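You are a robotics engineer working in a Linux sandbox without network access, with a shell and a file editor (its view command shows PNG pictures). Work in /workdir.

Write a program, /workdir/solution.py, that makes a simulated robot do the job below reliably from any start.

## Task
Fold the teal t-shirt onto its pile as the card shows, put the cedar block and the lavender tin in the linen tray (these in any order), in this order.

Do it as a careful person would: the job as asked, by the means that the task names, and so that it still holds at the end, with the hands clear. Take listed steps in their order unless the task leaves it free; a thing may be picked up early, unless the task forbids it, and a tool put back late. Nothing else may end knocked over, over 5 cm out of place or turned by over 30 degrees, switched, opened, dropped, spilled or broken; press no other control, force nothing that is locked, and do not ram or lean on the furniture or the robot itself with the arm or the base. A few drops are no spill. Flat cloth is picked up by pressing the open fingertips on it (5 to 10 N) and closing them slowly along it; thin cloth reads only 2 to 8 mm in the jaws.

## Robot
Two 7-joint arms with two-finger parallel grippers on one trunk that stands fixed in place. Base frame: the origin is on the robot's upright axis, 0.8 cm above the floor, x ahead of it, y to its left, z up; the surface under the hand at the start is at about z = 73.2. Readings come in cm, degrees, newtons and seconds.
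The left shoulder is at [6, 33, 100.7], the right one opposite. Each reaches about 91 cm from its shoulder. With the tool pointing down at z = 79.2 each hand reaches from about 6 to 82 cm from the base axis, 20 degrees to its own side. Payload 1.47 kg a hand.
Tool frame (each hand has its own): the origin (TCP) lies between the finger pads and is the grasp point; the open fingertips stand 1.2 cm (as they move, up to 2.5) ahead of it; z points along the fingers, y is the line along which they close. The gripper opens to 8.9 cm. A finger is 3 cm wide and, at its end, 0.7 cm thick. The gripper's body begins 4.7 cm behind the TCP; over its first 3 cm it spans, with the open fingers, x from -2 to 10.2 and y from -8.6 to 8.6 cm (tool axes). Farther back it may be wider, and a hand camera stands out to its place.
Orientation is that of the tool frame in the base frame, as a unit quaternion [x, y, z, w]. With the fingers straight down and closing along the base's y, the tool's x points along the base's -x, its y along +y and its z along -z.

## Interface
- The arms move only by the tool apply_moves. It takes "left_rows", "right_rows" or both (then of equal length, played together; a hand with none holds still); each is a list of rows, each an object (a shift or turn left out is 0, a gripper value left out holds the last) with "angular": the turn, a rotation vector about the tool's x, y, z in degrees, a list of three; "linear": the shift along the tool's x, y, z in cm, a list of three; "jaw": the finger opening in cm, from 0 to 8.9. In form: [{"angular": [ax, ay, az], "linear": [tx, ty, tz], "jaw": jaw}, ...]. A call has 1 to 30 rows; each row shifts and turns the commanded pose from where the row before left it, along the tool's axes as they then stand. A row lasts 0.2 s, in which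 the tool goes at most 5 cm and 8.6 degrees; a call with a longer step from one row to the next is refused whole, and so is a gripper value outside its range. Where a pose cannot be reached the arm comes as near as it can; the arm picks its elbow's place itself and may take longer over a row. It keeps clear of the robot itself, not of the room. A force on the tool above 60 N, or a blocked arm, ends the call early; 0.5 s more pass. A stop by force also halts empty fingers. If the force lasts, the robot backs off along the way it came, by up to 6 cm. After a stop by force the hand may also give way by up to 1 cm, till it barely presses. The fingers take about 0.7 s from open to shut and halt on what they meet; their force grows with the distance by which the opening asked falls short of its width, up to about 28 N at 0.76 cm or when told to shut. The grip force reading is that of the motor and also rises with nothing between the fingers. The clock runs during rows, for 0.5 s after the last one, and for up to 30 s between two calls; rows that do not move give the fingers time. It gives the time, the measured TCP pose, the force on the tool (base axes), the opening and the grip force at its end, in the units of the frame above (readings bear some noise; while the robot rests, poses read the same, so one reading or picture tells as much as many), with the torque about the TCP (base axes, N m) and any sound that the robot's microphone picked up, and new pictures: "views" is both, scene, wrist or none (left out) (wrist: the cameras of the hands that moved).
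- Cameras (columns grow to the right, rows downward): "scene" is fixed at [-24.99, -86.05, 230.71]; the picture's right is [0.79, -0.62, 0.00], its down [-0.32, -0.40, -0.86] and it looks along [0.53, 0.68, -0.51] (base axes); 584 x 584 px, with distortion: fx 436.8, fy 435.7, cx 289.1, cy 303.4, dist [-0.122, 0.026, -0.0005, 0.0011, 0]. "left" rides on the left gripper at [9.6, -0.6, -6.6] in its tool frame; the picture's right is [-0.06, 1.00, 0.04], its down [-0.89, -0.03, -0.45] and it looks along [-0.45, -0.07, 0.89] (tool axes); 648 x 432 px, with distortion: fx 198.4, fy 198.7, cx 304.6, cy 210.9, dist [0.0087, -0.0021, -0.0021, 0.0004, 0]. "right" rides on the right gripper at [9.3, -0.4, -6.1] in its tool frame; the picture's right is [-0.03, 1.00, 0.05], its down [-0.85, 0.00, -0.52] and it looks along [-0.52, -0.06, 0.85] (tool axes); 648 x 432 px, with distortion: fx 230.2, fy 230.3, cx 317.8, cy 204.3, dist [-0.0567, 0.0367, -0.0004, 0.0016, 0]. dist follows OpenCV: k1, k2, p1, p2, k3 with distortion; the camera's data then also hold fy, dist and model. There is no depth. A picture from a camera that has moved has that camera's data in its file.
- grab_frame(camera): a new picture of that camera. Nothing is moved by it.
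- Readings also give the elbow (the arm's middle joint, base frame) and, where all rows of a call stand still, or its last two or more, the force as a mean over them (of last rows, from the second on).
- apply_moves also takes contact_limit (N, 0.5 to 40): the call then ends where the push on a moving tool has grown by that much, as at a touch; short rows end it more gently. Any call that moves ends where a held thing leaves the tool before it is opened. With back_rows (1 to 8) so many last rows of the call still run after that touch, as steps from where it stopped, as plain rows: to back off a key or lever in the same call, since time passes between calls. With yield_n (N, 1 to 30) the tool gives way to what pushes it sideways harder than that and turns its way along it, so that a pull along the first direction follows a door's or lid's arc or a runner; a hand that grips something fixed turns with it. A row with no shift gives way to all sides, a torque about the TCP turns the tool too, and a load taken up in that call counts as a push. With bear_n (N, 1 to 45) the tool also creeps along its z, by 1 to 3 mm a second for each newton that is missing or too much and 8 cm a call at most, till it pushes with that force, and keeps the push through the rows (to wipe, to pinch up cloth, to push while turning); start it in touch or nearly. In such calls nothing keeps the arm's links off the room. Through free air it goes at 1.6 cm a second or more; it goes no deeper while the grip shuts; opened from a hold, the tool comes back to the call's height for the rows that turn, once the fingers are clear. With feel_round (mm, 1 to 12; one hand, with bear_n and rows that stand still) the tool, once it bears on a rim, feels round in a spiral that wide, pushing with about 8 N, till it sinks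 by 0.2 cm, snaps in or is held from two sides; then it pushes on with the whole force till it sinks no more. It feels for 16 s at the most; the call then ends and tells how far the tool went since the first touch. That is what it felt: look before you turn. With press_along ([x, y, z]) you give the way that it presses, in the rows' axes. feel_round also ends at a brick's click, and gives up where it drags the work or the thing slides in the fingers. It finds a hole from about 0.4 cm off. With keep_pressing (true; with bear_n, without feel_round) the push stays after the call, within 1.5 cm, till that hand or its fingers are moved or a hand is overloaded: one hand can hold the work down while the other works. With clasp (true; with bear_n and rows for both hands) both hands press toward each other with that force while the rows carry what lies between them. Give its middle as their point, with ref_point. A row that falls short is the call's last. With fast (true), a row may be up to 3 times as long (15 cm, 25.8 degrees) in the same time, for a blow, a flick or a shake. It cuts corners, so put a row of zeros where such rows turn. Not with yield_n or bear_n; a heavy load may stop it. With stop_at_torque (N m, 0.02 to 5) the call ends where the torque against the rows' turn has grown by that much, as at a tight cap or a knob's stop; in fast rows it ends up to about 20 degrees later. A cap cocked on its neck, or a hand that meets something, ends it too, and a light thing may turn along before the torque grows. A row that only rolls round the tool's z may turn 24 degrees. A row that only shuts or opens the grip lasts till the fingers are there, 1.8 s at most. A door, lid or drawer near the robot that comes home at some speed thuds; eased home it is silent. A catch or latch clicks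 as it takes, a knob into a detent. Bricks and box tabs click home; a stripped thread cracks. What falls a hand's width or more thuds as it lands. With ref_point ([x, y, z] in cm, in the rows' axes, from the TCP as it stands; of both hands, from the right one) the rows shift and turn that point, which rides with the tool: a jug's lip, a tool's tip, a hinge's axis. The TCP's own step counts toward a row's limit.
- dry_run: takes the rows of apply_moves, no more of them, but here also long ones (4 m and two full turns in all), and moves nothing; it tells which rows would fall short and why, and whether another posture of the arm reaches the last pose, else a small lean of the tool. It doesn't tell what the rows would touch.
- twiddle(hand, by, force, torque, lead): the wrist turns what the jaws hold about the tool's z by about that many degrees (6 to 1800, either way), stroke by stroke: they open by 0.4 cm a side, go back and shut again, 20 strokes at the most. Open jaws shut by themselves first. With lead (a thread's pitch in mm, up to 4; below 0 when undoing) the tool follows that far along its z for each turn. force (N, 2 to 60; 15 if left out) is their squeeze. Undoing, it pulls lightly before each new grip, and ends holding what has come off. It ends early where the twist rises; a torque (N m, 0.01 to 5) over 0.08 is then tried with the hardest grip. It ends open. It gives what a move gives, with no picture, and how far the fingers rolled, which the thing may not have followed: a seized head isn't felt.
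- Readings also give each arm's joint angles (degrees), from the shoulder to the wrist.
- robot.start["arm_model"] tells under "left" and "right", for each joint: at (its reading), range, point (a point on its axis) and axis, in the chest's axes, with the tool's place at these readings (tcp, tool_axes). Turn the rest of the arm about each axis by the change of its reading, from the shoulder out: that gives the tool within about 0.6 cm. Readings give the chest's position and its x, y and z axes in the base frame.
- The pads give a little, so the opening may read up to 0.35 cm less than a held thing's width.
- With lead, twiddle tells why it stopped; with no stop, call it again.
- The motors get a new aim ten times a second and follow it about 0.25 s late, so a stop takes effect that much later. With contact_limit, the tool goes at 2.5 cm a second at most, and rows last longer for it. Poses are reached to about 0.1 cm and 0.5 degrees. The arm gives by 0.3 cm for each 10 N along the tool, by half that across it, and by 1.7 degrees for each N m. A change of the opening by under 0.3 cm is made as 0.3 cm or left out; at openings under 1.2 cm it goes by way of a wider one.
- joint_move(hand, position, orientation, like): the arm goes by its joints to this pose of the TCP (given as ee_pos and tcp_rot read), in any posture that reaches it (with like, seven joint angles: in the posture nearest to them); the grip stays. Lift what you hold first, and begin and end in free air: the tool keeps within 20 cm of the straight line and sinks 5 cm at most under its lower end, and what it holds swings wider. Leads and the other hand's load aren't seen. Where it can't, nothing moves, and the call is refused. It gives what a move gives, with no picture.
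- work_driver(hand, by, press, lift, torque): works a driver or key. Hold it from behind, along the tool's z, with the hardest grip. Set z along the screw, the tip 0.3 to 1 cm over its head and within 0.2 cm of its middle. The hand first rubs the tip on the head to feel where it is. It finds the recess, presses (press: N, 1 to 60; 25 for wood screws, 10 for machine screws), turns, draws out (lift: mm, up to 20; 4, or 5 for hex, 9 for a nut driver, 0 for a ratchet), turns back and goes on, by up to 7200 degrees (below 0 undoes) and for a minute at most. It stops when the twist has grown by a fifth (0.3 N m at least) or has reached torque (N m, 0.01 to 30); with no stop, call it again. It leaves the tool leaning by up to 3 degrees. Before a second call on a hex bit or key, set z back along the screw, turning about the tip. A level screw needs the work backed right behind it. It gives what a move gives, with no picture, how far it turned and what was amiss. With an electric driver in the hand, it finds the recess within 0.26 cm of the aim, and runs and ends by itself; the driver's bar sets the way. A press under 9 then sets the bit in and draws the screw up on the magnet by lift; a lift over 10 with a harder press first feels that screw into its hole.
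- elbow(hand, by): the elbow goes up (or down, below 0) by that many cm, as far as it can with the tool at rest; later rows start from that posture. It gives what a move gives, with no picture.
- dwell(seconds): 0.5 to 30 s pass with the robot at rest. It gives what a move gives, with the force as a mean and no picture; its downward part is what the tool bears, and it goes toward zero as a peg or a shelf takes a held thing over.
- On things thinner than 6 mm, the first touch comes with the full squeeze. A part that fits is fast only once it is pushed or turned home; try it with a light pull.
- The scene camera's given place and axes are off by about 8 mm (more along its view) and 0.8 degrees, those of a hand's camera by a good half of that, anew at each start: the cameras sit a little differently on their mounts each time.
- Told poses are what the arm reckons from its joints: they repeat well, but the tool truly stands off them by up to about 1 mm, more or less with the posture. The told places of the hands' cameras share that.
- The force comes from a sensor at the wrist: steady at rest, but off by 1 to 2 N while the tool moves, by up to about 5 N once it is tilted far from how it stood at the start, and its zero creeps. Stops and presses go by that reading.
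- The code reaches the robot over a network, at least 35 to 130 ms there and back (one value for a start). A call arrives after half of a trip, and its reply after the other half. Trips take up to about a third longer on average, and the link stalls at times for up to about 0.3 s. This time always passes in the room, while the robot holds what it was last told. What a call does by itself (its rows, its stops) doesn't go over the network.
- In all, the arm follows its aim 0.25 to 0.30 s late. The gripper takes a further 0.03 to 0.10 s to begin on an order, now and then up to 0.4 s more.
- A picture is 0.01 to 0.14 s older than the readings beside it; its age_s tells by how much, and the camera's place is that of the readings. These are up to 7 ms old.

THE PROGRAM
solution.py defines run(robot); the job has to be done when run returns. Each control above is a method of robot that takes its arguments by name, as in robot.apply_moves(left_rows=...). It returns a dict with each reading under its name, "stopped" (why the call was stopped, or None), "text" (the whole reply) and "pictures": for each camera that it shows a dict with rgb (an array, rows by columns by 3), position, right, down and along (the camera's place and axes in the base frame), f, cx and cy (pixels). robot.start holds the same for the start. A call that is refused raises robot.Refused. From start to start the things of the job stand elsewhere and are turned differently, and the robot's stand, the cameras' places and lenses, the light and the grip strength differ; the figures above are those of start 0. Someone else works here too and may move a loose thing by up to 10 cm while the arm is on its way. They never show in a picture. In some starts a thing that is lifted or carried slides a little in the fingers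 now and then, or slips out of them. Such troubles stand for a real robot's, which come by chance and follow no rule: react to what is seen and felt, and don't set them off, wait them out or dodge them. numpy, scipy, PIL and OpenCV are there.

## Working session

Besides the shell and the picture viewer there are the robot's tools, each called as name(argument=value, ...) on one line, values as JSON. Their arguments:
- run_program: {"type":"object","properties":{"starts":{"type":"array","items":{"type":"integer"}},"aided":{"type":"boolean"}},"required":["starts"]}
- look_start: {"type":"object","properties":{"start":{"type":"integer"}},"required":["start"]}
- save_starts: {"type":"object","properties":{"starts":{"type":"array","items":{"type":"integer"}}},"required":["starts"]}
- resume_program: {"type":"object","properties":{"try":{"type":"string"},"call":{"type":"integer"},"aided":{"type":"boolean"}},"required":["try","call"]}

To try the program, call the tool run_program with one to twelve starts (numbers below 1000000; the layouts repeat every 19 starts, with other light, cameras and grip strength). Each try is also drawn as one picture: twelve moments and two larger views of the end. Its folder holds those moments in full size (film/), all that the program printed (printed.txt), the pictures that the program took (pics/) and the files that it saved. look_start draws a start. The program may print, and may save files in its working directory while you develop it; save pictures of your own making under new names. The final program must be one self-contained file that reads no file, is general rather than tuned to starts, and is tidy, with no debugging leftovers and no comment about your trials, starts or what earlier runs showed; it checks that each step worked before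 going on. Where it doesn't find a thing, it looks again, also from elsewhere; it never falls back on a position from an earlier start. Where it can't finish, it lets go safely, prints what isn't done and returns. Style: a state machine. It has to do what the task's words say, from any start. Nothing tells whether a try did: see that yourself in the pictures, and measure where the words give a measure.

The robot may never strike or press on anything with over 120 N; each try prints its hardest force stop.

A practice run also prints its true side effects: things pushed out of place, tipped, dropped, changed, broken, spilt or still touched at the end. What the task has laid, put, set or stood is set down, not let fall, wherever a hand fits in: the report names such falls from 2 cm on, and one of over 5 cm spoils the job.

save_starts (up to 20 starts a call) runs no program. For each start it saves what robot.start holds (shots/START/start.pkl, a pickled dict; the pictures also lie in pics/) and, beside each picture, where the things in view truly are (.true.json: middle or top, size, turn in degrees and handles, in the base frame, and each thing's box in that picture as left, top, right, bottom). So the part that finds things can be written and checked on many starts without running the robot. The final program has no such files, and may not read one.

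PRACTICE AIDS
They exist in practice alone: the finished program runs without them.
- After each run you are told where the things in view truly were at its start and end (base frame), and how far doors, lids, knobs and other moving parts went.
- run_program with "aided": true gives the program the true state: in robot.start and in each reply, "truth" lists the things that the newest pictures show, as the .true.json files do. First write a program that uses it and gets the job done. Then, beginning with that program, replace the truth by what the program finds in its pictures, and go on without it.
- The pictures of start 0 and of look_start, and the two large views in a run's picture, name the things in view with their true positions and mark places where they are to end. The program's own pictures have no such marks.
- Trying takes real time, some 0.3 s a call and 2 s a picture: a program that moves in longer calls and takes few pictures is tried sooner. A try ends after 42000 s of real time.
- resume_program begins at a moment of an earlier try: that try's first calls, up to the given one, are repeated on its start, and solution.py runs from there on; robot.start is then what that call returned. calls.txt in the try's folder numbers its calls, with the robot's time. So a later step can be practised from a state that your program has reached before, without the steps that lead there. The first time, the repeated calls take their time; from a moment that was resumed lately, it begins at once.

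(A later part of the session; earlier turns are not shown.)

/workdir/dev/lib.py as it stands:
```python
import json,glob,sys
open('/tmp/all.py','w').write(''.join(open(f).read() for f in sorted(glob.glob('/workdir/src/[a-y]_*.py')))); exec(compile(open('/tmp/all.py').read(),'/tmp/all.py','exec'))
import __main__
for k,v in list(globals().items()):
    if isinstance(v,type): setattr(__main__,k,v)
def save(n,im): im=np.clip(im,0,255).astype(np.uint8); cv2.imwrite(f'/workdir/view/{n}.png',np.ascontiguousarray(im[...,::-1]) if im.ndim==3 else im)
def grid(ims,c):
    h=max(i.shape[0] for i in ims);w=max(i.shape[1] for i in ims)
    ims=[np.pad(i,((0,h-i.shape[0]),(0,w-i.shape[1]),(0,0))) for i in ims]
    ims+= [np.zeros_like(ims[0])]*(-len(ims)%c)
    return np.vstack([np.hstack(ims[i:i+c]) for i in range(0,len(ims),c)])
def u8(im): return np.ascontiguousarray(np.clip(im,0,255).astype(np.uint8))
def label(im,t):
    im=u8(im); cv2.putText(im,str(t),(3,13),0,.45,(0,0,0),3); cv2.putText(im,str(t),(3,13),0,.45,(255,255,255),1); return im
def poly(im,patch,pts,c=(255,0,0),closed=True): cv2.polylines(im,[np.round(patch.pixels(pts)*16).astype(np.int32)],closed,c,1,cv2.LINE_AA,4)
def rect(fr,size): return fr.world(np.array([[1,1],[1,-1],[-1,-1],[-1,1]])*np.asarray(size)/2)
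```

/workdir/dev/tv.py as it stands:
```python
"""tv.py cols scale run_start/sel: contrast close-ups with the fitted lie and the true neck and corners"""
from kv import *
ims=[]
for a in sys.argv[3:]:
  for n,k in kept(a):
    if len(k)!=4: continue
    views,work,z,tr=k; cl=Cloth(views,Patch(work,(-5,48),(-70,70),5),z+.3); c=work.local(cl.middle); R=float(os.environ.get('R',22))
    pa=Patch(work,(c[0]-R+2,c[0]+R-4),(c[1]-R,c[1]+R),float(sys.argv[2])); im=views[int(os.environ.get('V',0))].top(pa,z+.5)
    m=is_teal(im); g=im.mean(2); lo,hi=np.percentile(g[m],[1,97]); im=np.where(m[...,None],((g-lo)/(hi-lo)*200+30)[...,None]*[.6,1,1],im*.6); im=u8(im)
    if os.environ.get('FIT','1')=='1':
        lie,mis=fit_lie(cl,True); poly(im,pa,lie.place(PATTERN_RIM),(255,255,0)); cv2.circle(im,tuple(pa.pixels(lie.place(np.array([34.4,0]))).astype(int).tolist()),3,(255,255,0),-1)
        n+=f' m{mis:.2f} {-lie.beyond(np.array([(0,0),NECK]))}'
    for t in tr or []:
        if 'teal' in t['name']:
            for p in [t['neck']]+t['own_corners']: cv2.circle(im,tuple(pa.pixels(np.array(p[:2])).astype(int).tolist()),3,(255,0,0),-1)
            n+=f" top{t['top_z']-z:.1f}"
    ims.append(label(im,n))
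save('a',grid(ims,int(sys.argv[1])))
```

run_program(starts=[21,22,23,24,25,26,27,28,29,31,32,33], aided=true)

```text
start 21: the program ran to its end; ended at 347 s after 167 calls; force stops 0; side effects: none; picture: runs/024_start21/film.png
truly, at the start (base frame, cm): teal baby t-shirt middle [80.7, 21.4, 76.8], its own corners (two of the hem, then the upper outer ends) [[78.0, 20.3, 73.9], [75.8, 26.6, 73.9], [77.7, 29.4, 73.8], [85.8, 15.3, 74.0]], the middle of its top edge [79.6, 24.2, 77.5], 22% lying open; cedar block middle [63.7, 38.1, 74.7], turned -48.0 degrees; linen tray top [67.3, -42.4, 74.2], turned -97.0 degrees; lavender tin middle [60.9, 23.9, 74.8], turned 10.0 degrees; folded baby t-shirt middle [62.2, -42.4, 77.2], turned -95.0 degrees; folded baby t-shirt middle [62.8, -41.8, 75.2], turned -98.0 degrees
truly, at the end (base frame, cm): teal baby t-shirt middle [76.9, 1.4, 74.3], its own corners (two of the hem, then the upper outer ends) [[81.8, -19.4, 74.7], [70.5, 0.6, 74.6], [83.6, 22.6, 74.8], [63.2, -11.0, 74.3]], the middle of its top edge [67.0, 10.1, 73.9], 64% lying open; cedar block middle [63.7, 38.1, 74.7], turned -48.0 degrees; linen tray top [67.3, -42.4, 74.2], turned -97.0 degrees; lavender tin middle [60.9, 23.9, 74.8], turned 10.0 degrees; folding card middle [91.1, -41.6, 85.4], turned -94.0 degrees; linen tray middle [67.3, -42.4, 74.9], turned -97.0 degrees; folded baby t-shirt middle [62.8, -41.8, 75.2], turned -98.0 degrees; folded baby t-shirt middle [62.2, -42.4, 77.2], turned -95.0 degrees

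start 22: the program ran to its end; ended at 356 s after 166 calls; force stops 0; side effects: none; picture: runs/024_start22/film.png
truly, at the start (base frame, cm): teal baby t-shirt middle [76.5, 38.1, 76.9], its own corners (two of the hem, then the upper outer ends) [[81.2, 42.0, 73.7], [77.9, 40.4, 73.7], [68.1, 42.7, 74.1], [80.5, 29.2, 73.6]], the middle of its top edge [68.6, 33.3, 74.2], 24% lying open; cedar block middle [56.0, 49.6, 74.6], turned -91.0 degrees; linen tray top [70.5, -23.5, 73.9], turned -90.0 degrees; lavender tin middle [56.4, 39.0, 74.7], turned 3.0 degrees; folded baby t-shirt middle [65.9, -24.0, 76.9], turned -89.0 degrees; folded baby t-shirt middle [66.4, -23.4, 74.9], turned -92.0 degrees; linen tray middle [70.5, -23.5, 74.6], turned -90.0 degrees
truly, at the end (base frame, cm): teal baby t-shirt middle [72.0, 10.7, 74.2], its own corners (two of the hem, then the upper outer ends) [[61.1, 25.6, 74.5], [74.4, 27.4, 74.4], [68.0, 5.0, 74.0], [57.0, 0.8, 74.5]], the middle of its top edge [78.2, -2.1, 73.7], 61% lying open; cedar block middle [56.0, 49.6, 74.6], turned -91.0 degrees; linen tray top [70.5, -23.5, 73.9], turned -90.0 degrees; lavender tin middle [56.4, 39.0, 74.7], turned 3.0 degrees; folded baby t-shirt middle [66.4, -23.4, 74.9], turned -92.0 degrees; folded baby t-shirt middle [65.9, -24.0, 76.9], turned -89.0 degrees; linen tray middle [70.5, -23.5, 74.6], turned -90.0 degrees; folding card middle [93.7, -23.4, 85.2], turned -87.0 degrees
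truly, parts that move: brown carton back bottom flap turns from 90 (shut) to 0 (open) degrees: 0 at the start, 0 to 0 on the way, 0 at the end

start 23: the program ran to its end; ended at 343 s after 158 calls; force stops 0; side effects: none; picture: runs/024_start23/film.png
truly, at the start (base frame, cm): teal baby t-shirt middle [75.8, 33.4, 76.6], its own corners (two of the hem, then the upper outer ends) [[73.2, 31.9, 73.7], [70.2, 37.9, 73.7], [71.7, 41.0, 73.7], [81.6, 28.0, 73.8]], the middle of its top edge [74.3, 36.0, 77.3], 22% lying open; cedar block middle [54.3, 44.0, 74.6], turned -49.0 degrees; linen tray top [69.9, -25.7, 74.0], turned -82.0 degrees; lavender tin middle [55.1, 34.1, 74.7], turned 20.0 degrees; folded baby t-shirt middle [65.5, -26.9, 77.0], turned -81.0 degrees; folded baby t-shirt middle [65.9, -26.2, 75.0], turned -83.0 degrees; linen tray middle [69.9, -25.7, 74.8], turned -82.0 degrees
truly, at the end (base frame, cm): teal baby t-shirt middle [70.0, 9.4, 74.2], its own corners (two of the hem, then the upper outer ends) [[58.2, 25.6, 73.9], [71.4, 25.4, 74.6], [68.0, 1.6, 74.8], [54.0, -1.3, 73.7]], the middle of its top edge [74.9, -4.5, 73.7], 71% lying open; cedar block middle [54.3, 44.0, 74.6], turned -49.0 degrees; linen tray top [69.9, -25.7, 74.0], turned -82.0 degrees; lavender tin middle [55.1, 34.1, 74.7], turned 20.0 degrees; folded baby t-shirt middle [65.9, -26.2, 75.0], turned -83.0 degrees; linen tray middle [69.9, -25.7, 74.8], turned -82.0 degrees; folded baby t-shirt middle [65.5, -26.9, 77.0], turned -81.0 degrees; folding card middle [93.5, -27.7, 85.2], turned -85.0 degrees; brown carton back top flap middle [62.9, -9.6, 40.2], turned to 0.0 degrees (shut 90.0, open 0.0); brown carton back wall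 middle [54.7, -5.1, 40.2], turned to 178.0 degrees (shut 90.0, open 0.0)
truly, parts that move: brown carton back wall turns from 90 (shut) to 0 (open) degrees: 178 at the start, 178 to 178 on the way, 178 at the end; brown carton back top flap turns from 90 (shut) to 0 (open) degrees: 0 at the start, 0 to 0 on the way, 0 at the end; brown carton back bottom flap turns from 90 (shut) to 0 (open) degrees: 0 at the start, 0 to 0 on the way, 0 at the end; brown carton left bottom flap turns from 90 (shut) to 0 (open) degrees: 0 at the start, 0 to 0 on the way, 0 at the end; brown carton front bottom flap turns from 90 (shut) to 0 (open) degrees: 0 at the start, 0 to 0 on the way, 0 at the end

start 24: the program ran to its end; ended at 353 s after 166 calls; force stops 0; side effects: none; picture: runs/024_start24/film.png
truly, at the start (base frame, cm): teal baby t-shirt middle [77.7, 35.9, 77.5], its own corners (two of the hem, then the upper outer ends) [[73.3, 31.7, 74.3], [76.5, 33.6, 74.3], [86.4, 31.7, 74.7], [73.4, 44.6, 74.2]], the middle of its top edge [85.5, 41.1, 74.8], 24% lying open; cedar block middle [55.1, 47.4, 75.1], turned -71.0 degrees; linen tray top [73.3, -26.0, 74.5], turned -87.0 degrees; lavender tin middle [56.2, 34.6, 75.3], turned 36.0 degrees; folded baby t-shirt middle [68.4, -26.8, 77.5], turned -86.0 degrees; folded baby t-shirt middle [68.9, -26.1, 75.5], turned -88.0 degrees; linen tray middle [73.3, -26.0, 75.2], turned -87.0 degrees
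truly, at the end (base frame, cm): teal baby t-shirt middle [75.8, 9.4, 75.3], its own corners (two of the hem, then the upper outer ends) [[73.6, 25.5, 74.9], [67.7, 25.0, 75.1], [62.5, -2.9, 74.8], [72.0, 1.7, 74.6]], the middle of its top edge [84.2, -1.0, 74.3], 54% lying open; cedar block middle [55.1, 47.4, 75.1], turned -71.0 degrees; linen tray top [73.3, -26.0, 74.5], turned -87.0 degrees; lavender tin middle [56.2, 34.6, 75.3], turned 36.0 degrees; folded baby t-shirt middle [68.9, -26.1, 75.5], turned -88.0 degrees; folded baby t-shirt middle [68.4, -26.8, 77.5], turned -86.0 degrees; linen tray middle [73.3, -26.0, 75.2], turned -87.0 degrees; folding card middle [96.1, -23.1, 85.8], turned -84.0 degrees; brown carton back top flap middle [63.3, -6.4, 40.8], turned to 0.0 degrees (shut 90.0, open 0.0)
truly, parts that move: brown carton back wall turns from 90 (shut) to 0 (open) degrees: 178 at the start, 178 to 178 on the way, 178 at the end; brown carton back top flap turns from 90 (shut) to 0 (open) degrees: 0 at the start, 0 to 0 on the way, 0 at the end; brown carton back bottom flap turns from 90 (shut) to 0 (open) degrees: 0 at the start, 0 to 0 on the way, 0 at the end

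start 25: the program ran to its end; ended at 351 s after 162 calls; force stops 0; side effects: none; picture: runs/024_start25/film.png
truly, at the start (base frame, cm): teal baby t-shirt middle [76.7, 42.0, 76.1], its own corners (two of the hem, then the upper outer ends) [[79.3, 43.6, 73.3], [82.4, 37.6, 73.3], [80.9, 34.5, 73.2], [70.8, 47.2, 73.3]], the middle of its top edge [78.3, 39.4, 76.9], 23% lying open; cedar block middle [54.4, 54.0, 74.1], turned -127.0 degrees; linen tray top [74.7, -24.3, 73.6], turned -85.0 degrees; lavender tin middle [58.2, 43.9, 74.2], turned 11.0 degrees; folded baby t-shirt middle [69.8, -25.3, 76.6], turned -84.0 degrees; folded baby t-shirt middle [70.3, -24.6, 74.6], turned -86.0 degrees; linen tray middle [74.7, -24.3, 74.3], turned -85.0 degrees
truly, at the end (base frame, cm): teal baby t-shirt middle [75.0, 10.8, 74.1], its own corners (two of the hem, then the upper outer ends) [[64.1, 24.5, 73.4], [73.8, 27.3, 73.5], [71.1, 3.3, 73.7], [61.9, -3.1, 73.2]], the middle of its top edge [83.3, 0.5, 73.3], 57% lying open; cedar block middle [54.4, 54.0, 74.1], turned -127.0 degrees; lavender tin middle [58.2, 43.9, 74.2], turned 11.0 degrees; folded baby t-shirt middle [70.3, -24.6, 74.6], turned -86.0 degrees; folded baby t-shirt middle [69.8, -25.3, 76.6], turned -84.0 degrees; linen tray middle [74.7, -24.3, 74.3], turned -85.0 degrees; folding card middle [97.4, -20.6, 84.8], turned -84.0 degrees; brown carton back bottom flap middle [66.0, 0.9, 39.8], turned to 0.0 degrees (shut 90.0, open 0.0); brown carton left bottom flap middle [63.7, 21.3, 39.5], turned to 0.0 degrees (shut 90.0, open 0.0)
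truly, parts that move: brown carton back bottom flap turns from 90 (shut) to 0 (open) degrees: 0 at the start, 0 to 0 on the way, 0 at the end; brown carton front bottom flap turns from 90 (shut) to 0 (open) degrees: 0 at the start, 0 to 0 on the way, 0 at the end; brown carton left bottom flap turns from 90 (shut) to 0 (open) degrees: 0 at the start, 0 to 0 on the way, 0 at the end

start 26: the program ran to its end; ended at 348 s after 164 calls; force stops 0; side effects: none; picture: runs/024_start26/film.png
truly, at the start (base frame, cm): teal baby t-shirt middle [77.9, 19.0, 77.6], its own corners (two of the hem, then the upper outer ends) [[81.3, 23.5, 74.9], [83.2, 15.4, 74.9], [80.1, 9.4, 76.0], [72.0, 16.1, 74.9]], the middle of its top edge [74.6, 14.1, 80.5], 24% lying open; cedar block middle [59.8, 36.1, 75.8], turned -85.0 degrees; linen tray top [66.6, -45.3, 75.1], turned -101.0 degrees; lavender tin middle [61.1, 26.0, 75.9], turned 6.0 degrees; folded baby t-shirt middle [61.9, -44.9, 78.2], turned -100.0 degrees; folded baby t-shirt middle [62.5, -44.4, 76.2], turned -102.0 degrees; linen tray middle [66.6, -45.3, 75.8], turned -101.0 degrees; folding card middle [90.8, -42.5, 86.4], turned -91.0 degrees
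truly, at the end (base frame, cm): teal baby t-shirt middle [73.0, -1.9, 75.3], its own corners (two of the hem, then the upper outer ends) [[68.1, 16.4, 75.9], [74.1, 11.4, 75.7], [69.2, -12.2, 75.8], [54.7, -7.6, 75.2]], the middle of its top edge [74.4, -16.7, 75.0], 68% lying open; cedar block middle [59.8, 36.1, 75.8], turned -85.0 degrees; lavender tin middle [61.1, 26.0, 75.9], turned 6.0 degrees; folded baby t-shirt middle [62.5, -44.4, 76.2], turned -102.0 degrees; folded baby t-shirt middle [61.9, -44.9, 78.2], turned -100.0 degrees; linen tray middle [66.6, -45.3, 75.8], turned -101.0 degrees; folding card middle [90.8, -42.5, 86.4], turned -91.0 degrees; brown carton back bottom flap middle [62.4, -21.0, 41.4], turned to 0.0 degrees (shut 90.0, open 0.0)
truly, parts that move: brown carton left wall turns from 90 (shut) to 0 (open) degrees: 2 at the start, 2 to 2 on the way, 2 at the end; brown carton left bottom flap turns from 90 (shut) to 0 (open) degrees: 0 at the start, 0 to 0 on the way, 0 at the end; brown carton front bottom flap turns from 90 (shut) to 0 (open) degrees: 0 at the start, 0 to 0 on the way, 0 at the end; brown carton back bottom flap turns from 90 (shut) to 0 (open) degrees: 0 at the start, 0 to 0 on the way, 0 at the end

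start 27: the program ran to its end; ended at 361 s after 164 calls; force stops 0; side effects: none; picture: runs/024_start27/film.png
truly, at the start (base frame, cm): teal baby t-shirt middle [79.0, 21.6, 75.9], its own corners (two of the hem, then the upper outer ends) [[74.1, 19.9, 73.6], [70.0, 27.6, 73.7], [73.6, 29.9, 74.2], [84.9, 17.8, 73.6]], the middle of its top edge [79.4, 25.3, 76.1], 28% lying open; cedar block middle [53.2, 35.0, 74.6], turned -88.0 degrees; linen tray top [72.0, -40.7, 73.9], turned -82.0 degrees; lavender tin middle [55.1, 25.0, 74.6], turned 29.0 degrees; folded baby t-shirt middle [67.5, -41.8, 76.9], turned -81.0 degrees; folded baby t-shirt middle [67.9, -41.1, 74.9], turned -84.0 degrees
truly, at the end (base frame, cm): teal baby t-shirt middle [71.2, 1.2, 74.3], its own corners (two of the hem, then the upper outer ends) [[59.6, 16.3, 73.8], [71.0, 16.0, 74.2], [67.4, -4.6, 75.2], [56.2, -10.2, 73.9]], the middle of its top edge [74.1, -0.2, 73.7], 54% lying open; cedar block middle [53.2, 35.0, 74.6], turned -88.0 degrees; linen tray top [72.0, -40.7, 73.9], turned -82.0 degrees; lavender tin middle [55.1, 25.0, 74.6], turned 29.0 degrees; folded baby t-shirt middle [67.9, -41.1, 74.9], turned -84.0 degrees; linen tray middle [72.0, -40.7, 74.5], turned -82.0 degrees; folded baby t-shirt middle [67.5, -41.8, 76.9], turned -81.0 degrees; folding card middle [93.9, -30.3, 85.2], turned -85.0 degrees; brown carton back bottom flap middle [65.1, -17.6, 40.2], turned to 0.0 degrees (shut 90.0, open 0.0); brown carton front bottom flap middle [62.8, -0.7, 39.2], turned to 0.0 degrees (shut 90.0, open 0.0)
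truly, parts that move: brown carton back bottom flap turns from 90 (shut) to 0 (open) degrees: 0 at the start, 0 to 0 on the way, 0 at the end; brown carton front bottom flap turns from 90 (shut) to 0 (open) degrees: 0 at the start, 0 to 0 on the way, 0 at the end

start 28: the program ran to its end; ended at 363 s after 180 calls; force stops 0; side effects: baby tee is still touched; picture: runs/024_start28/film.png
truly, at the start (base frame, cm): teal baby t-shirt middle [80.6, 20.5, 77.5], its own corners (two of the hem, then the upper outer ends) [[77.8, 19.4, 74.7], [75.6, 25.7, 74.7], [77.6, 28.5, 74.6], [85.6, 14.4, 74.7]], the middle of its top edge [79.5, 23.3, 78.3], 22% lying open; cedar block middle [60.5, 39.5, 75.5], turned -72.0 degrees; linen tray top [66.4, -39.3, 75.0], turned -94.0 degrees; lavender tin middle [63.1, 23.9, 75.6], turned 19.0 degrees; folded baby t-shirt middle [61.5, -39.5, 78.0], turned -93.0 degrees; folded baby t-shirt middle [62.1, -38.9, 76.0], turned -96.0 degrees; linen tray middle [66.4, -39.3, 75.7], turned -94.0 degrees; folding card middle [90.1, -41.2, 86.2], turned -95.0 degrees
truly, at the end (base frame, cm): teal baby t-shirt middle [63.5, -0.3, 100.2], its own corners (two of the hem, then the upper outer ends) [[65.2, 11.5, 84.4], [59.9, -11.0, 84.6], [63.8, -20.4, 107.1], [65.6, 19.6, 107.4]], the middle of its top edge [66.6, -0.4, 101.7], 25% lying open; cedar block middle [60.5, 39.5, 75.5], turned -72.0 degrees; linen tray top [66.4, -39.3, 75.0], turned -94.0 degrees; lavender tin middle [63.1, 23.9, 75.6], turned 19.0 degrees; folded baby t-shirt middle [61.5, -39.5, 78.0], turned -93.0 degrees; folded baby t-shirt middle [62.1, -38.9, 76.0], turned -96.0 degrees; linen tray middle [66.4, -39.3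, 75.7], turned -94.0 degrees; folding card middle [90.1, -41.2, 86.2], turned -95.0 degrees
truly, parts that move: brown carton left bottom flap turns from 90 (shut) to 0 (open) degrees: 0 at the start, 0 to 0 on the way, 0 at the end; brown carton front bottom flap turns from 90 (shut) to 0 (open) degrees: 0 at the start, 0 to 0 on the way, 0 at the end

start 29: the program ran to its end; ended at 360 s after 165 calls; force stops 0; side effects: none; picture: runs/024_start29/film.png
truly, at the start (base frame, cm): teal baby t-shirt middle [82.3, 19.7, 76.1], its own corners (two of the hem, then the upper outer ends) [[79.4, 18.8, 73.2], [77.7, 25.3, 73.2], [79.8, 28.0, 73.1], [86.9, 13.3, 73.3]], the middle of its top edge [81.3, 22.6, 76.8], 22% lying open; cedar block middle [63.5, 38.3, 74.0], turned -95.0 degrees; linen tray top [63.3, -35.1, 73.5], turned -97.0 degrees; lavender tin middle [63.2, 26.9, 74.1], turned -3.0 degrees; folded baby t-shirt middle [58.8, -35.1, 76.5], turned -96.0 degrees; folded baby t-shirt middle [59.4, -34.5, 74.5], turned -99.0 degrees; linen tray middle [63.3, -35.1, 74.2], turned -97.0 degrees
truly, at the end (base frame, cm): teal baby t-shirt middle [72.7, 0.8, 73.6], its own corners (two of the hem, then the upper outer ends) [[60.0, -15.0, 73.4], [72.2, -14.8, 74.0], [69.8, 8.6, 74.5], [57.8, 12.0, 74.3]], the middle of its top edge [79.1, 14.0, 73.2], 67% lying open; cedar block middle [63.5, 38.3, 74.0], turned -95.0 degrees; linen tray top [63.3, -35.1, 73.5], turned -97.0 degrees; lavender tin middle [63.2, 26.9, 74.1], turned -3.0 degrees; linen tray middle [63.3, -35.1, 74.2], turned -97.0 degrees; folded baby t-shirt middle [59.4, -34.5, 74.5], turned -99.0 degrees; folded baby t-shirt middle [58.8, -35.1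, 76.5], turned -96.0 degrees; folding card middle [88.0, -44.1, 84.7], turned -97.0 degrees; brown carton left bottom flap middle [65.3, 3.0, 39.4], turned to 0.0 degrees (shut 90.0, open 0.0)
truly, parts that move: brown carton front bottom flap turns from 90 (shut) to 0 (open) degrees: 0 at the start, 0 to 0 on the way, 0 at the end; brown carton left bottom flap turns from 90 (shut) to 0 (open) degrees: 0 at the start, 0 to 0 on the way, 0 at the end

start 31: the program ran to its end; ended at 346 s after 149 calls; force stops 0; side effects: none; picture: runs/024_start31/film.png
truly, at the start (base frame, cm): teal baby t-shirt middle [73.3, 41.5, 76.6], its own corners (two of the hem, then the upper outer ends) [[77.9, 45.5, 73.4], [74.6, 43.7, 73.4], [64.7, 45.7, 73.9], [77.5, 32.7, 73.4]], the middle of its top edge [65.5, 36.4, 74.0], 24% lying open; cedar block middle [52.5, 53.5, 74.3], turned -134.0 degrees; linen tray top [67.4, -25.2, 73.7], turned -87.0 degrees; lavender tin middle [55.5, 36.9, 74.4], turned 17.0 degrees; folded baby t-shirt middle [62.7, -26.0, 76.7], turned -86.0 degrees; folded baby t-shirt middle [63.2, -25.3, 74.7], turned -88.0 degrees
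truly, at the end (base frame, cm): teal baby t-shirt middle [68.6, 10.8, 74.2], its own corners (two of the hem, then the upper outer ends) [[69.2, 26.4, 73.9], [59.4, 26.8, 74.3], [53.6, 1.0, 73.4], [65.2, 2.8, 75.3]], the middle of its top edge [71.3, 6.4, 73.8], 56% lying open; cedar block middle [52.5, 53.5, 74.3], turned -134.0 degrees; linen tray top [67.4, -25.2, 73.7], turned -87.0 degrees; lavender tin middle [55.5, 36.9, 74.4], turned 17.0 degrees; folded baby t-shirt middle [63.2, -25.3, 74.7], turned -88.0 degrees; folded baby t-shirt middle [62.7, -26.0, 76.7], turned -86.0 degrees; linen tray middle [67.4, -25.2, 74.4], turned -87.0 degrees; folding card middle [92.1, -18.8, 84.9], turned -88.0 degrees

start 32: the program ran to its end; ended at 354 s after 165 calls; force stops 0; side effects: none; picture: runs/024_start32/film.png
truly, at the start (base frame, cm): teal baby t-shirt middle [83.6, 19.7, 77.1], its own corners (two of the hem, then the upper outer ends) [[88.4, 20.1, 74.6], [89.2, 27.7, 74.8], [90.8, 26.8, 74.6], [88.3, 10.4, 75.5]], the middle of its top edge [82.3, 24.0, 77.1], 23% lying open; cedar block middle [60.3, 39.8, 75.4], turned -89.0 degrees; linen tray top [65.9, -38.3, 74.8], turned -94.0 degrees; lavender tin middle [55.9, 26.3, 75.6], turned -7.0 degrees; folded baby t-shirt middle [60.9, -38.5, 77.8], turned -92.0 degrees; folded baby t-shirt middle [61.5, -37.9, 75.8], turned -95.0 degrees; linen tray middle [65.9, -38.3, 75.5], turned -94.0 degrees
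truly, at the end (base frame, cm): teal baby t-shirt middle [72.0, -1.7, 75.3], its own corners (two of the hem, then the upper outer ends) [[76.3, 12.9, 74.6], [65.8, 7.6, 76.7], [54.2, -7.7, 74.8], [68.0, -7.4, 76.7]], the middle of its top edge [72.8, -9.9, 74.6], 49% lying open; cedar block middle [60.3, 39.8, 75.4], turned -89.0 degrees; linen tray top [65.9, -38.3, 74.8], turned -94.0 degrees; lavender tin middle [55.9, 26.3, 75.6], turned -7.0 degrees; folded baby t-shirt middle [61.5, -37.9, 75.8], turned -95.0 degrees; folded baby t-shirt middle [60.9, -38.5, 77.8], turned -92.0 degrees; linen tray middle [65.9, -38.3, 75.5], turned -94.0 degrees; folding card middle [89.3, -37.3, 86.1], turned -93.0 degrees
truly, parts that move: brown carton back bottom flap turns from 90 (shut) to 0 (open) degrees: 0 at the start, 0 to 0 on the way, 0 at the end

start 33: the program ran to its end; ended at 359 s after 167 calls; force stops 0; side effects: none; picture: runs/024_start33/film.png
truly, at the start (base frame, cm): teal baby t-shirt middle [76.3, 17.4, 77.9], its own corners (two of the hem, then the upper outer ends) [[81.1, 21.1, 74.6], [77.7, 19.5, 74.6], [68.0, 22.2, 75.1], [79.9, 8.3, 74.6]], the middle of its top edge [68.1, 12.8, 75.2], 24% lying open; cedar block middle [59.2, 30.2, 75.5], turned -114.0 degrees; linen tray top [67.2, -44.8, 74.9], turned -91.0 degrees; lavender tin middle [58.5, 18.4, 75.6], turned -13.0 degrees
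truly, at the end (base frame, cm): teal baby t-shirt middle [71.4, -5.2, 75.2], its own corners (two of the hem, then the upper outer ends) [[66.2, -23.3, 74.6], [74.7, -18.7, 75.1], [67.9, 2.9, 75.3], [53.3, 1.4, 75.0]], the middle of its top edge [73.7, 8.1, 74.6], 66% lying open; cedar block middle [59.2, 30.2, 75.5], turned -114.0 degrees; linen tray top [67.2, -44.8, 74.9], turned -91.0 degrees; lavender tin middle [58.5, 18.4, 75.6], turned -13.0 degrees; linen tray middle [67.2, -44.8, 75.6], turned -91.0 degrees; folded baby t-shirt middle [63.2, -44.6, 75.9], turned -93.0 degrees; folded baby t-shirt middle [62.6, -45.2, 77.9], turned -90.0 degrees; folding card middle [90.3, -46.1, 86.1], turned -88.0 degrees
truly, parts that move: brown carton left bottom flap turns from 90 (shut) to 0 (open) degrees: 0 at the start, 0 to 0 on the way, 0 at the end; brown carton front bottom flap turns from 90 (shut) to 0 (open) degrees: 0 at the start, 0 to 0 on the way, 0 at the end
```

```bash
cd /workdir/dev; python3 st.py 24; python3 kv.py 10 2.9 24_21/cloth@1: 24_22/cloth@1: 24_23/cloth@1: 24_24/cloth@1: 24_25/cloth@1: 24_26/cloth@1:
```

```text
21: >U 37.6 m0.3[-7.8 15.8]U V 1 >C 42.6 m0.15[24.6 -5.7]D >Sl-71 m0.68[20.1 -8.6]D >Sl17 m0.26[5.2 6.5]D >U 43.2 m0.2[-9.6 14.9]U V 2 >Sl71 m0.28[4.7 8.5]D >Sl29 m0.16[4.8 7.2]U >Sl22 m0.49[4.6 9.6]D >U 41.7 t 338.8
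22: >U 37.2 m0.17[19.9 -8.6]D >Sr48 m0.6[18. -9.]D >Sr-15 m0.27[6.2 7.1]D >Sr-17 m0.7[-3.6 8.2]D >U 43.2 m0.25[-10.2 14.3]D V 2 >Sr-69 m0.62[-0.9 8.6]D >U 43.6 m0.2[-9.4 14.8]D V 0 >C 37.4 m0.38[87.2 92.]D >Sr-66 t 333.0
23: >U 42.4 m0.19[-7.9 15.6]U V 0 >C 39.6 m0.33[92.7 89.7]U >Sr-71 m0.26[5.4 8.5]U >Sr-21 m0.23[6.3 8.8]D >U 40.2 m0.13[25.1 -5.4]U >Sr72 m0.21[6.9 6.5]D >U 40.6 m0.13[25.3 -5.3]U >Sr72 t 320.7
24: >U 37.2 m0.28[-13.2 11.4]D V 1 >C 42.4 m0.17[24.9 -5.6]U >Sr70 m0.28[6.9 5.9]D >Sr-17 m0.18[5.1 5.5]U >Sr-20 m0.13[4.5 5.7]D >Sr-21 m0.19[3.9 7.]U >U 41.0 m0.14[24.3 -6.]U >Sr70 m0.77[19.1 -7.5]D >Sr-11 t 330.6
25: >U 39.1 m0.32[-4.5 17.7]D V 2 >U 43.8 m0.2[-9.4 15.2]U V 0 >C 43.5 m0.27[27.7 -1.5]U >Sr-76 m0.57[5.4 7.2]D >Sr-20 m0.47[5.5 5.1]D >U 40.9 m0.1[25.7 -4.7]U >Sr71 m0.33[7.1 6.3]U >Sr-22 t 328.3
26: >U 38.1 m0.16[10.6 -7.1]U >C >U 41.6 m0.13[25.1 -5.3]U >Sl-64 m0.28[8.7 8.]D >Sl17 m0.22[7.4 7.8]U >Sl18 m0.21[5.5 8.3]D >U 43.8 m0.16[-8.5 15.3]U V 0 >C 39.6 m0.32[107.3 78.8]U >Sr-69 m0.22[4.7 10.]D >Sr-25 t 326.3
27: >U 34.9 41.3 m0.19[-6.2 16.2]U V 1 >C 43.1 m0.15[24.1 -5.8]D >Sl-66 m0.43[6.8 7.1]D >Sl26 m0.45[4.4 8.5]D >U 41.2 m0.13[25. -5.]U >Sr69 m0.1[6.9 7.9]D >U 41.5 m0.1[24.8 -5.6]U >Sr72 t 338.1
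28: >U 39.7 m0.23[109.7 81.8]D >Sl-68 m0.13[6.2 8.1]U >Sl21 m0.17[4.2 8.3]D >U 40.6 m0.15[26.1 -3.9]U >Sr67 m0.1[5.4 7.5]D >U 40.7 m0.13[24. -6.1]U >Sl-65 m0.68[20.4 -8.2]U >Sl23 m0.1[4. 7.]U >Sl24 m0.18[4.5 8.5]D >U 41.0 t 333.7
29: >U 42.9 m0.28[25.5 -4.3]U >Sr63 m0.35[7.8 7.3]U >Sr-24 m0.24[6.2 7.2]D >U 39.4 m0.44[-8.8 15.3]U V 0 >C >U !a pose was out of reach! ! a pose was out of reach! >U 38.8 m0.27[-11.4 13.4]U V 1 >C 43.9 m0.13[24.5 -5.9]D >Sl-70 t 337.3
31: >U 40.6 m0.1[23.7 -6.6]D >Sr67 m0.69[19.5 -7.]U >Sr-27 m0.11[4.5 7.4]D >U 32.1 29.9 30.3 31.4 m0.11[1.8 4.3]D >C >U 41.1 m0.14[25.2 -4.8]U >Sr70 t 322.7
32: >U 44.0 m0.2[-10.3 14.7]U V 0 >C 41.4 m0.32[25.5 -3.]U >Sr-73 m0.39[3.9 6.4]D >Sr-20 m0.19[6.7 8.8]D >U 37.3 m0.44[-6.9 16.]D V 1 >C 43.1 m0.17[23.7 -6.1]D >Sr69 m0.67[18.7 -7.1]U >Sr-16 m0.87[19.3 -5.7]U >Sr-22 t 330.9
33: >U 36.9 m0.27[-11.7 14.1]U V 1 >C >U 37.9 m0.12[25.4 -4.5]D >Sl-65 m0.15[6.1 8.]U >Sl23 m0.47[5. 9.]D >U 40.3 m0.21[-6.4 16.2]U V 2 >Sl70 m0.27[4.9 10.1]D >Sl32 m0.24[3.6 8.8]D >Sl27 m0.44[4.4 7.1]D >Sl27 t 337.1
```

View /workdir/view/a.png

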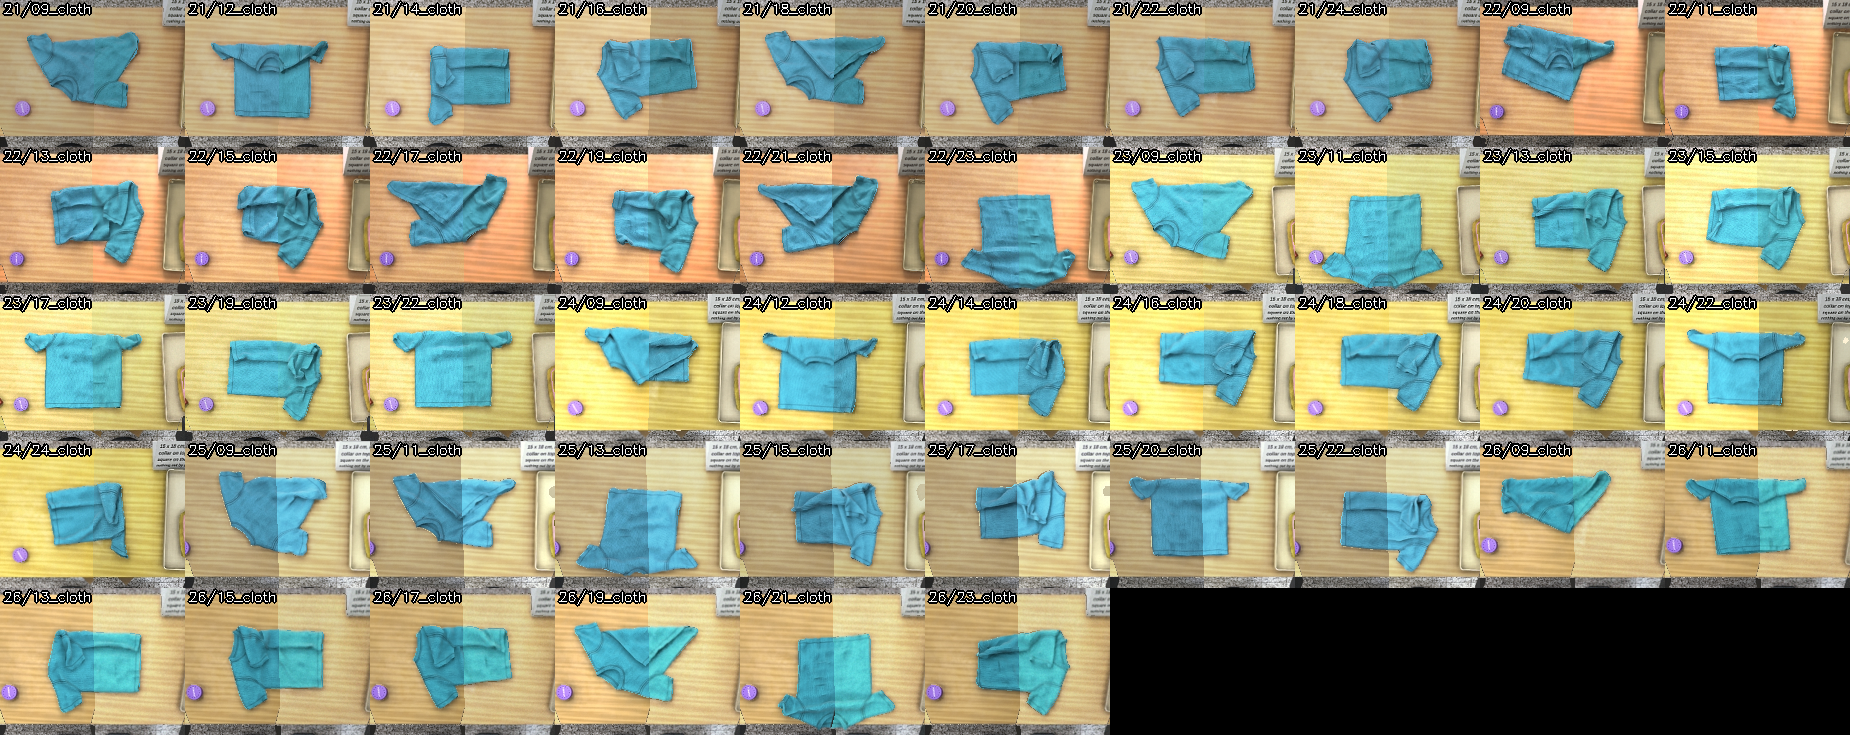

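```bash
cd /workdir/dev; python3 kv.py 10 2.9 24_27/cloth@1: 24_28/cloth@1: 24_29/cloth@1: 24_31/cloth@1: 24_32/cloth@1: 24_33/cloth@1:; cp ../view/a.png ../view/b.png; R=20 python3 tv.py 6 7.5 24_21/16,20,22,24 24_22/13,15 24_23/13,15,19 24_24/14,16,18 24_25/15,17,22 24_26/13,15,17,23 24_28/cloth@2:4 24_33/cloth@3:5 24_27/cloth@3:4
```

```text
(no output)
```

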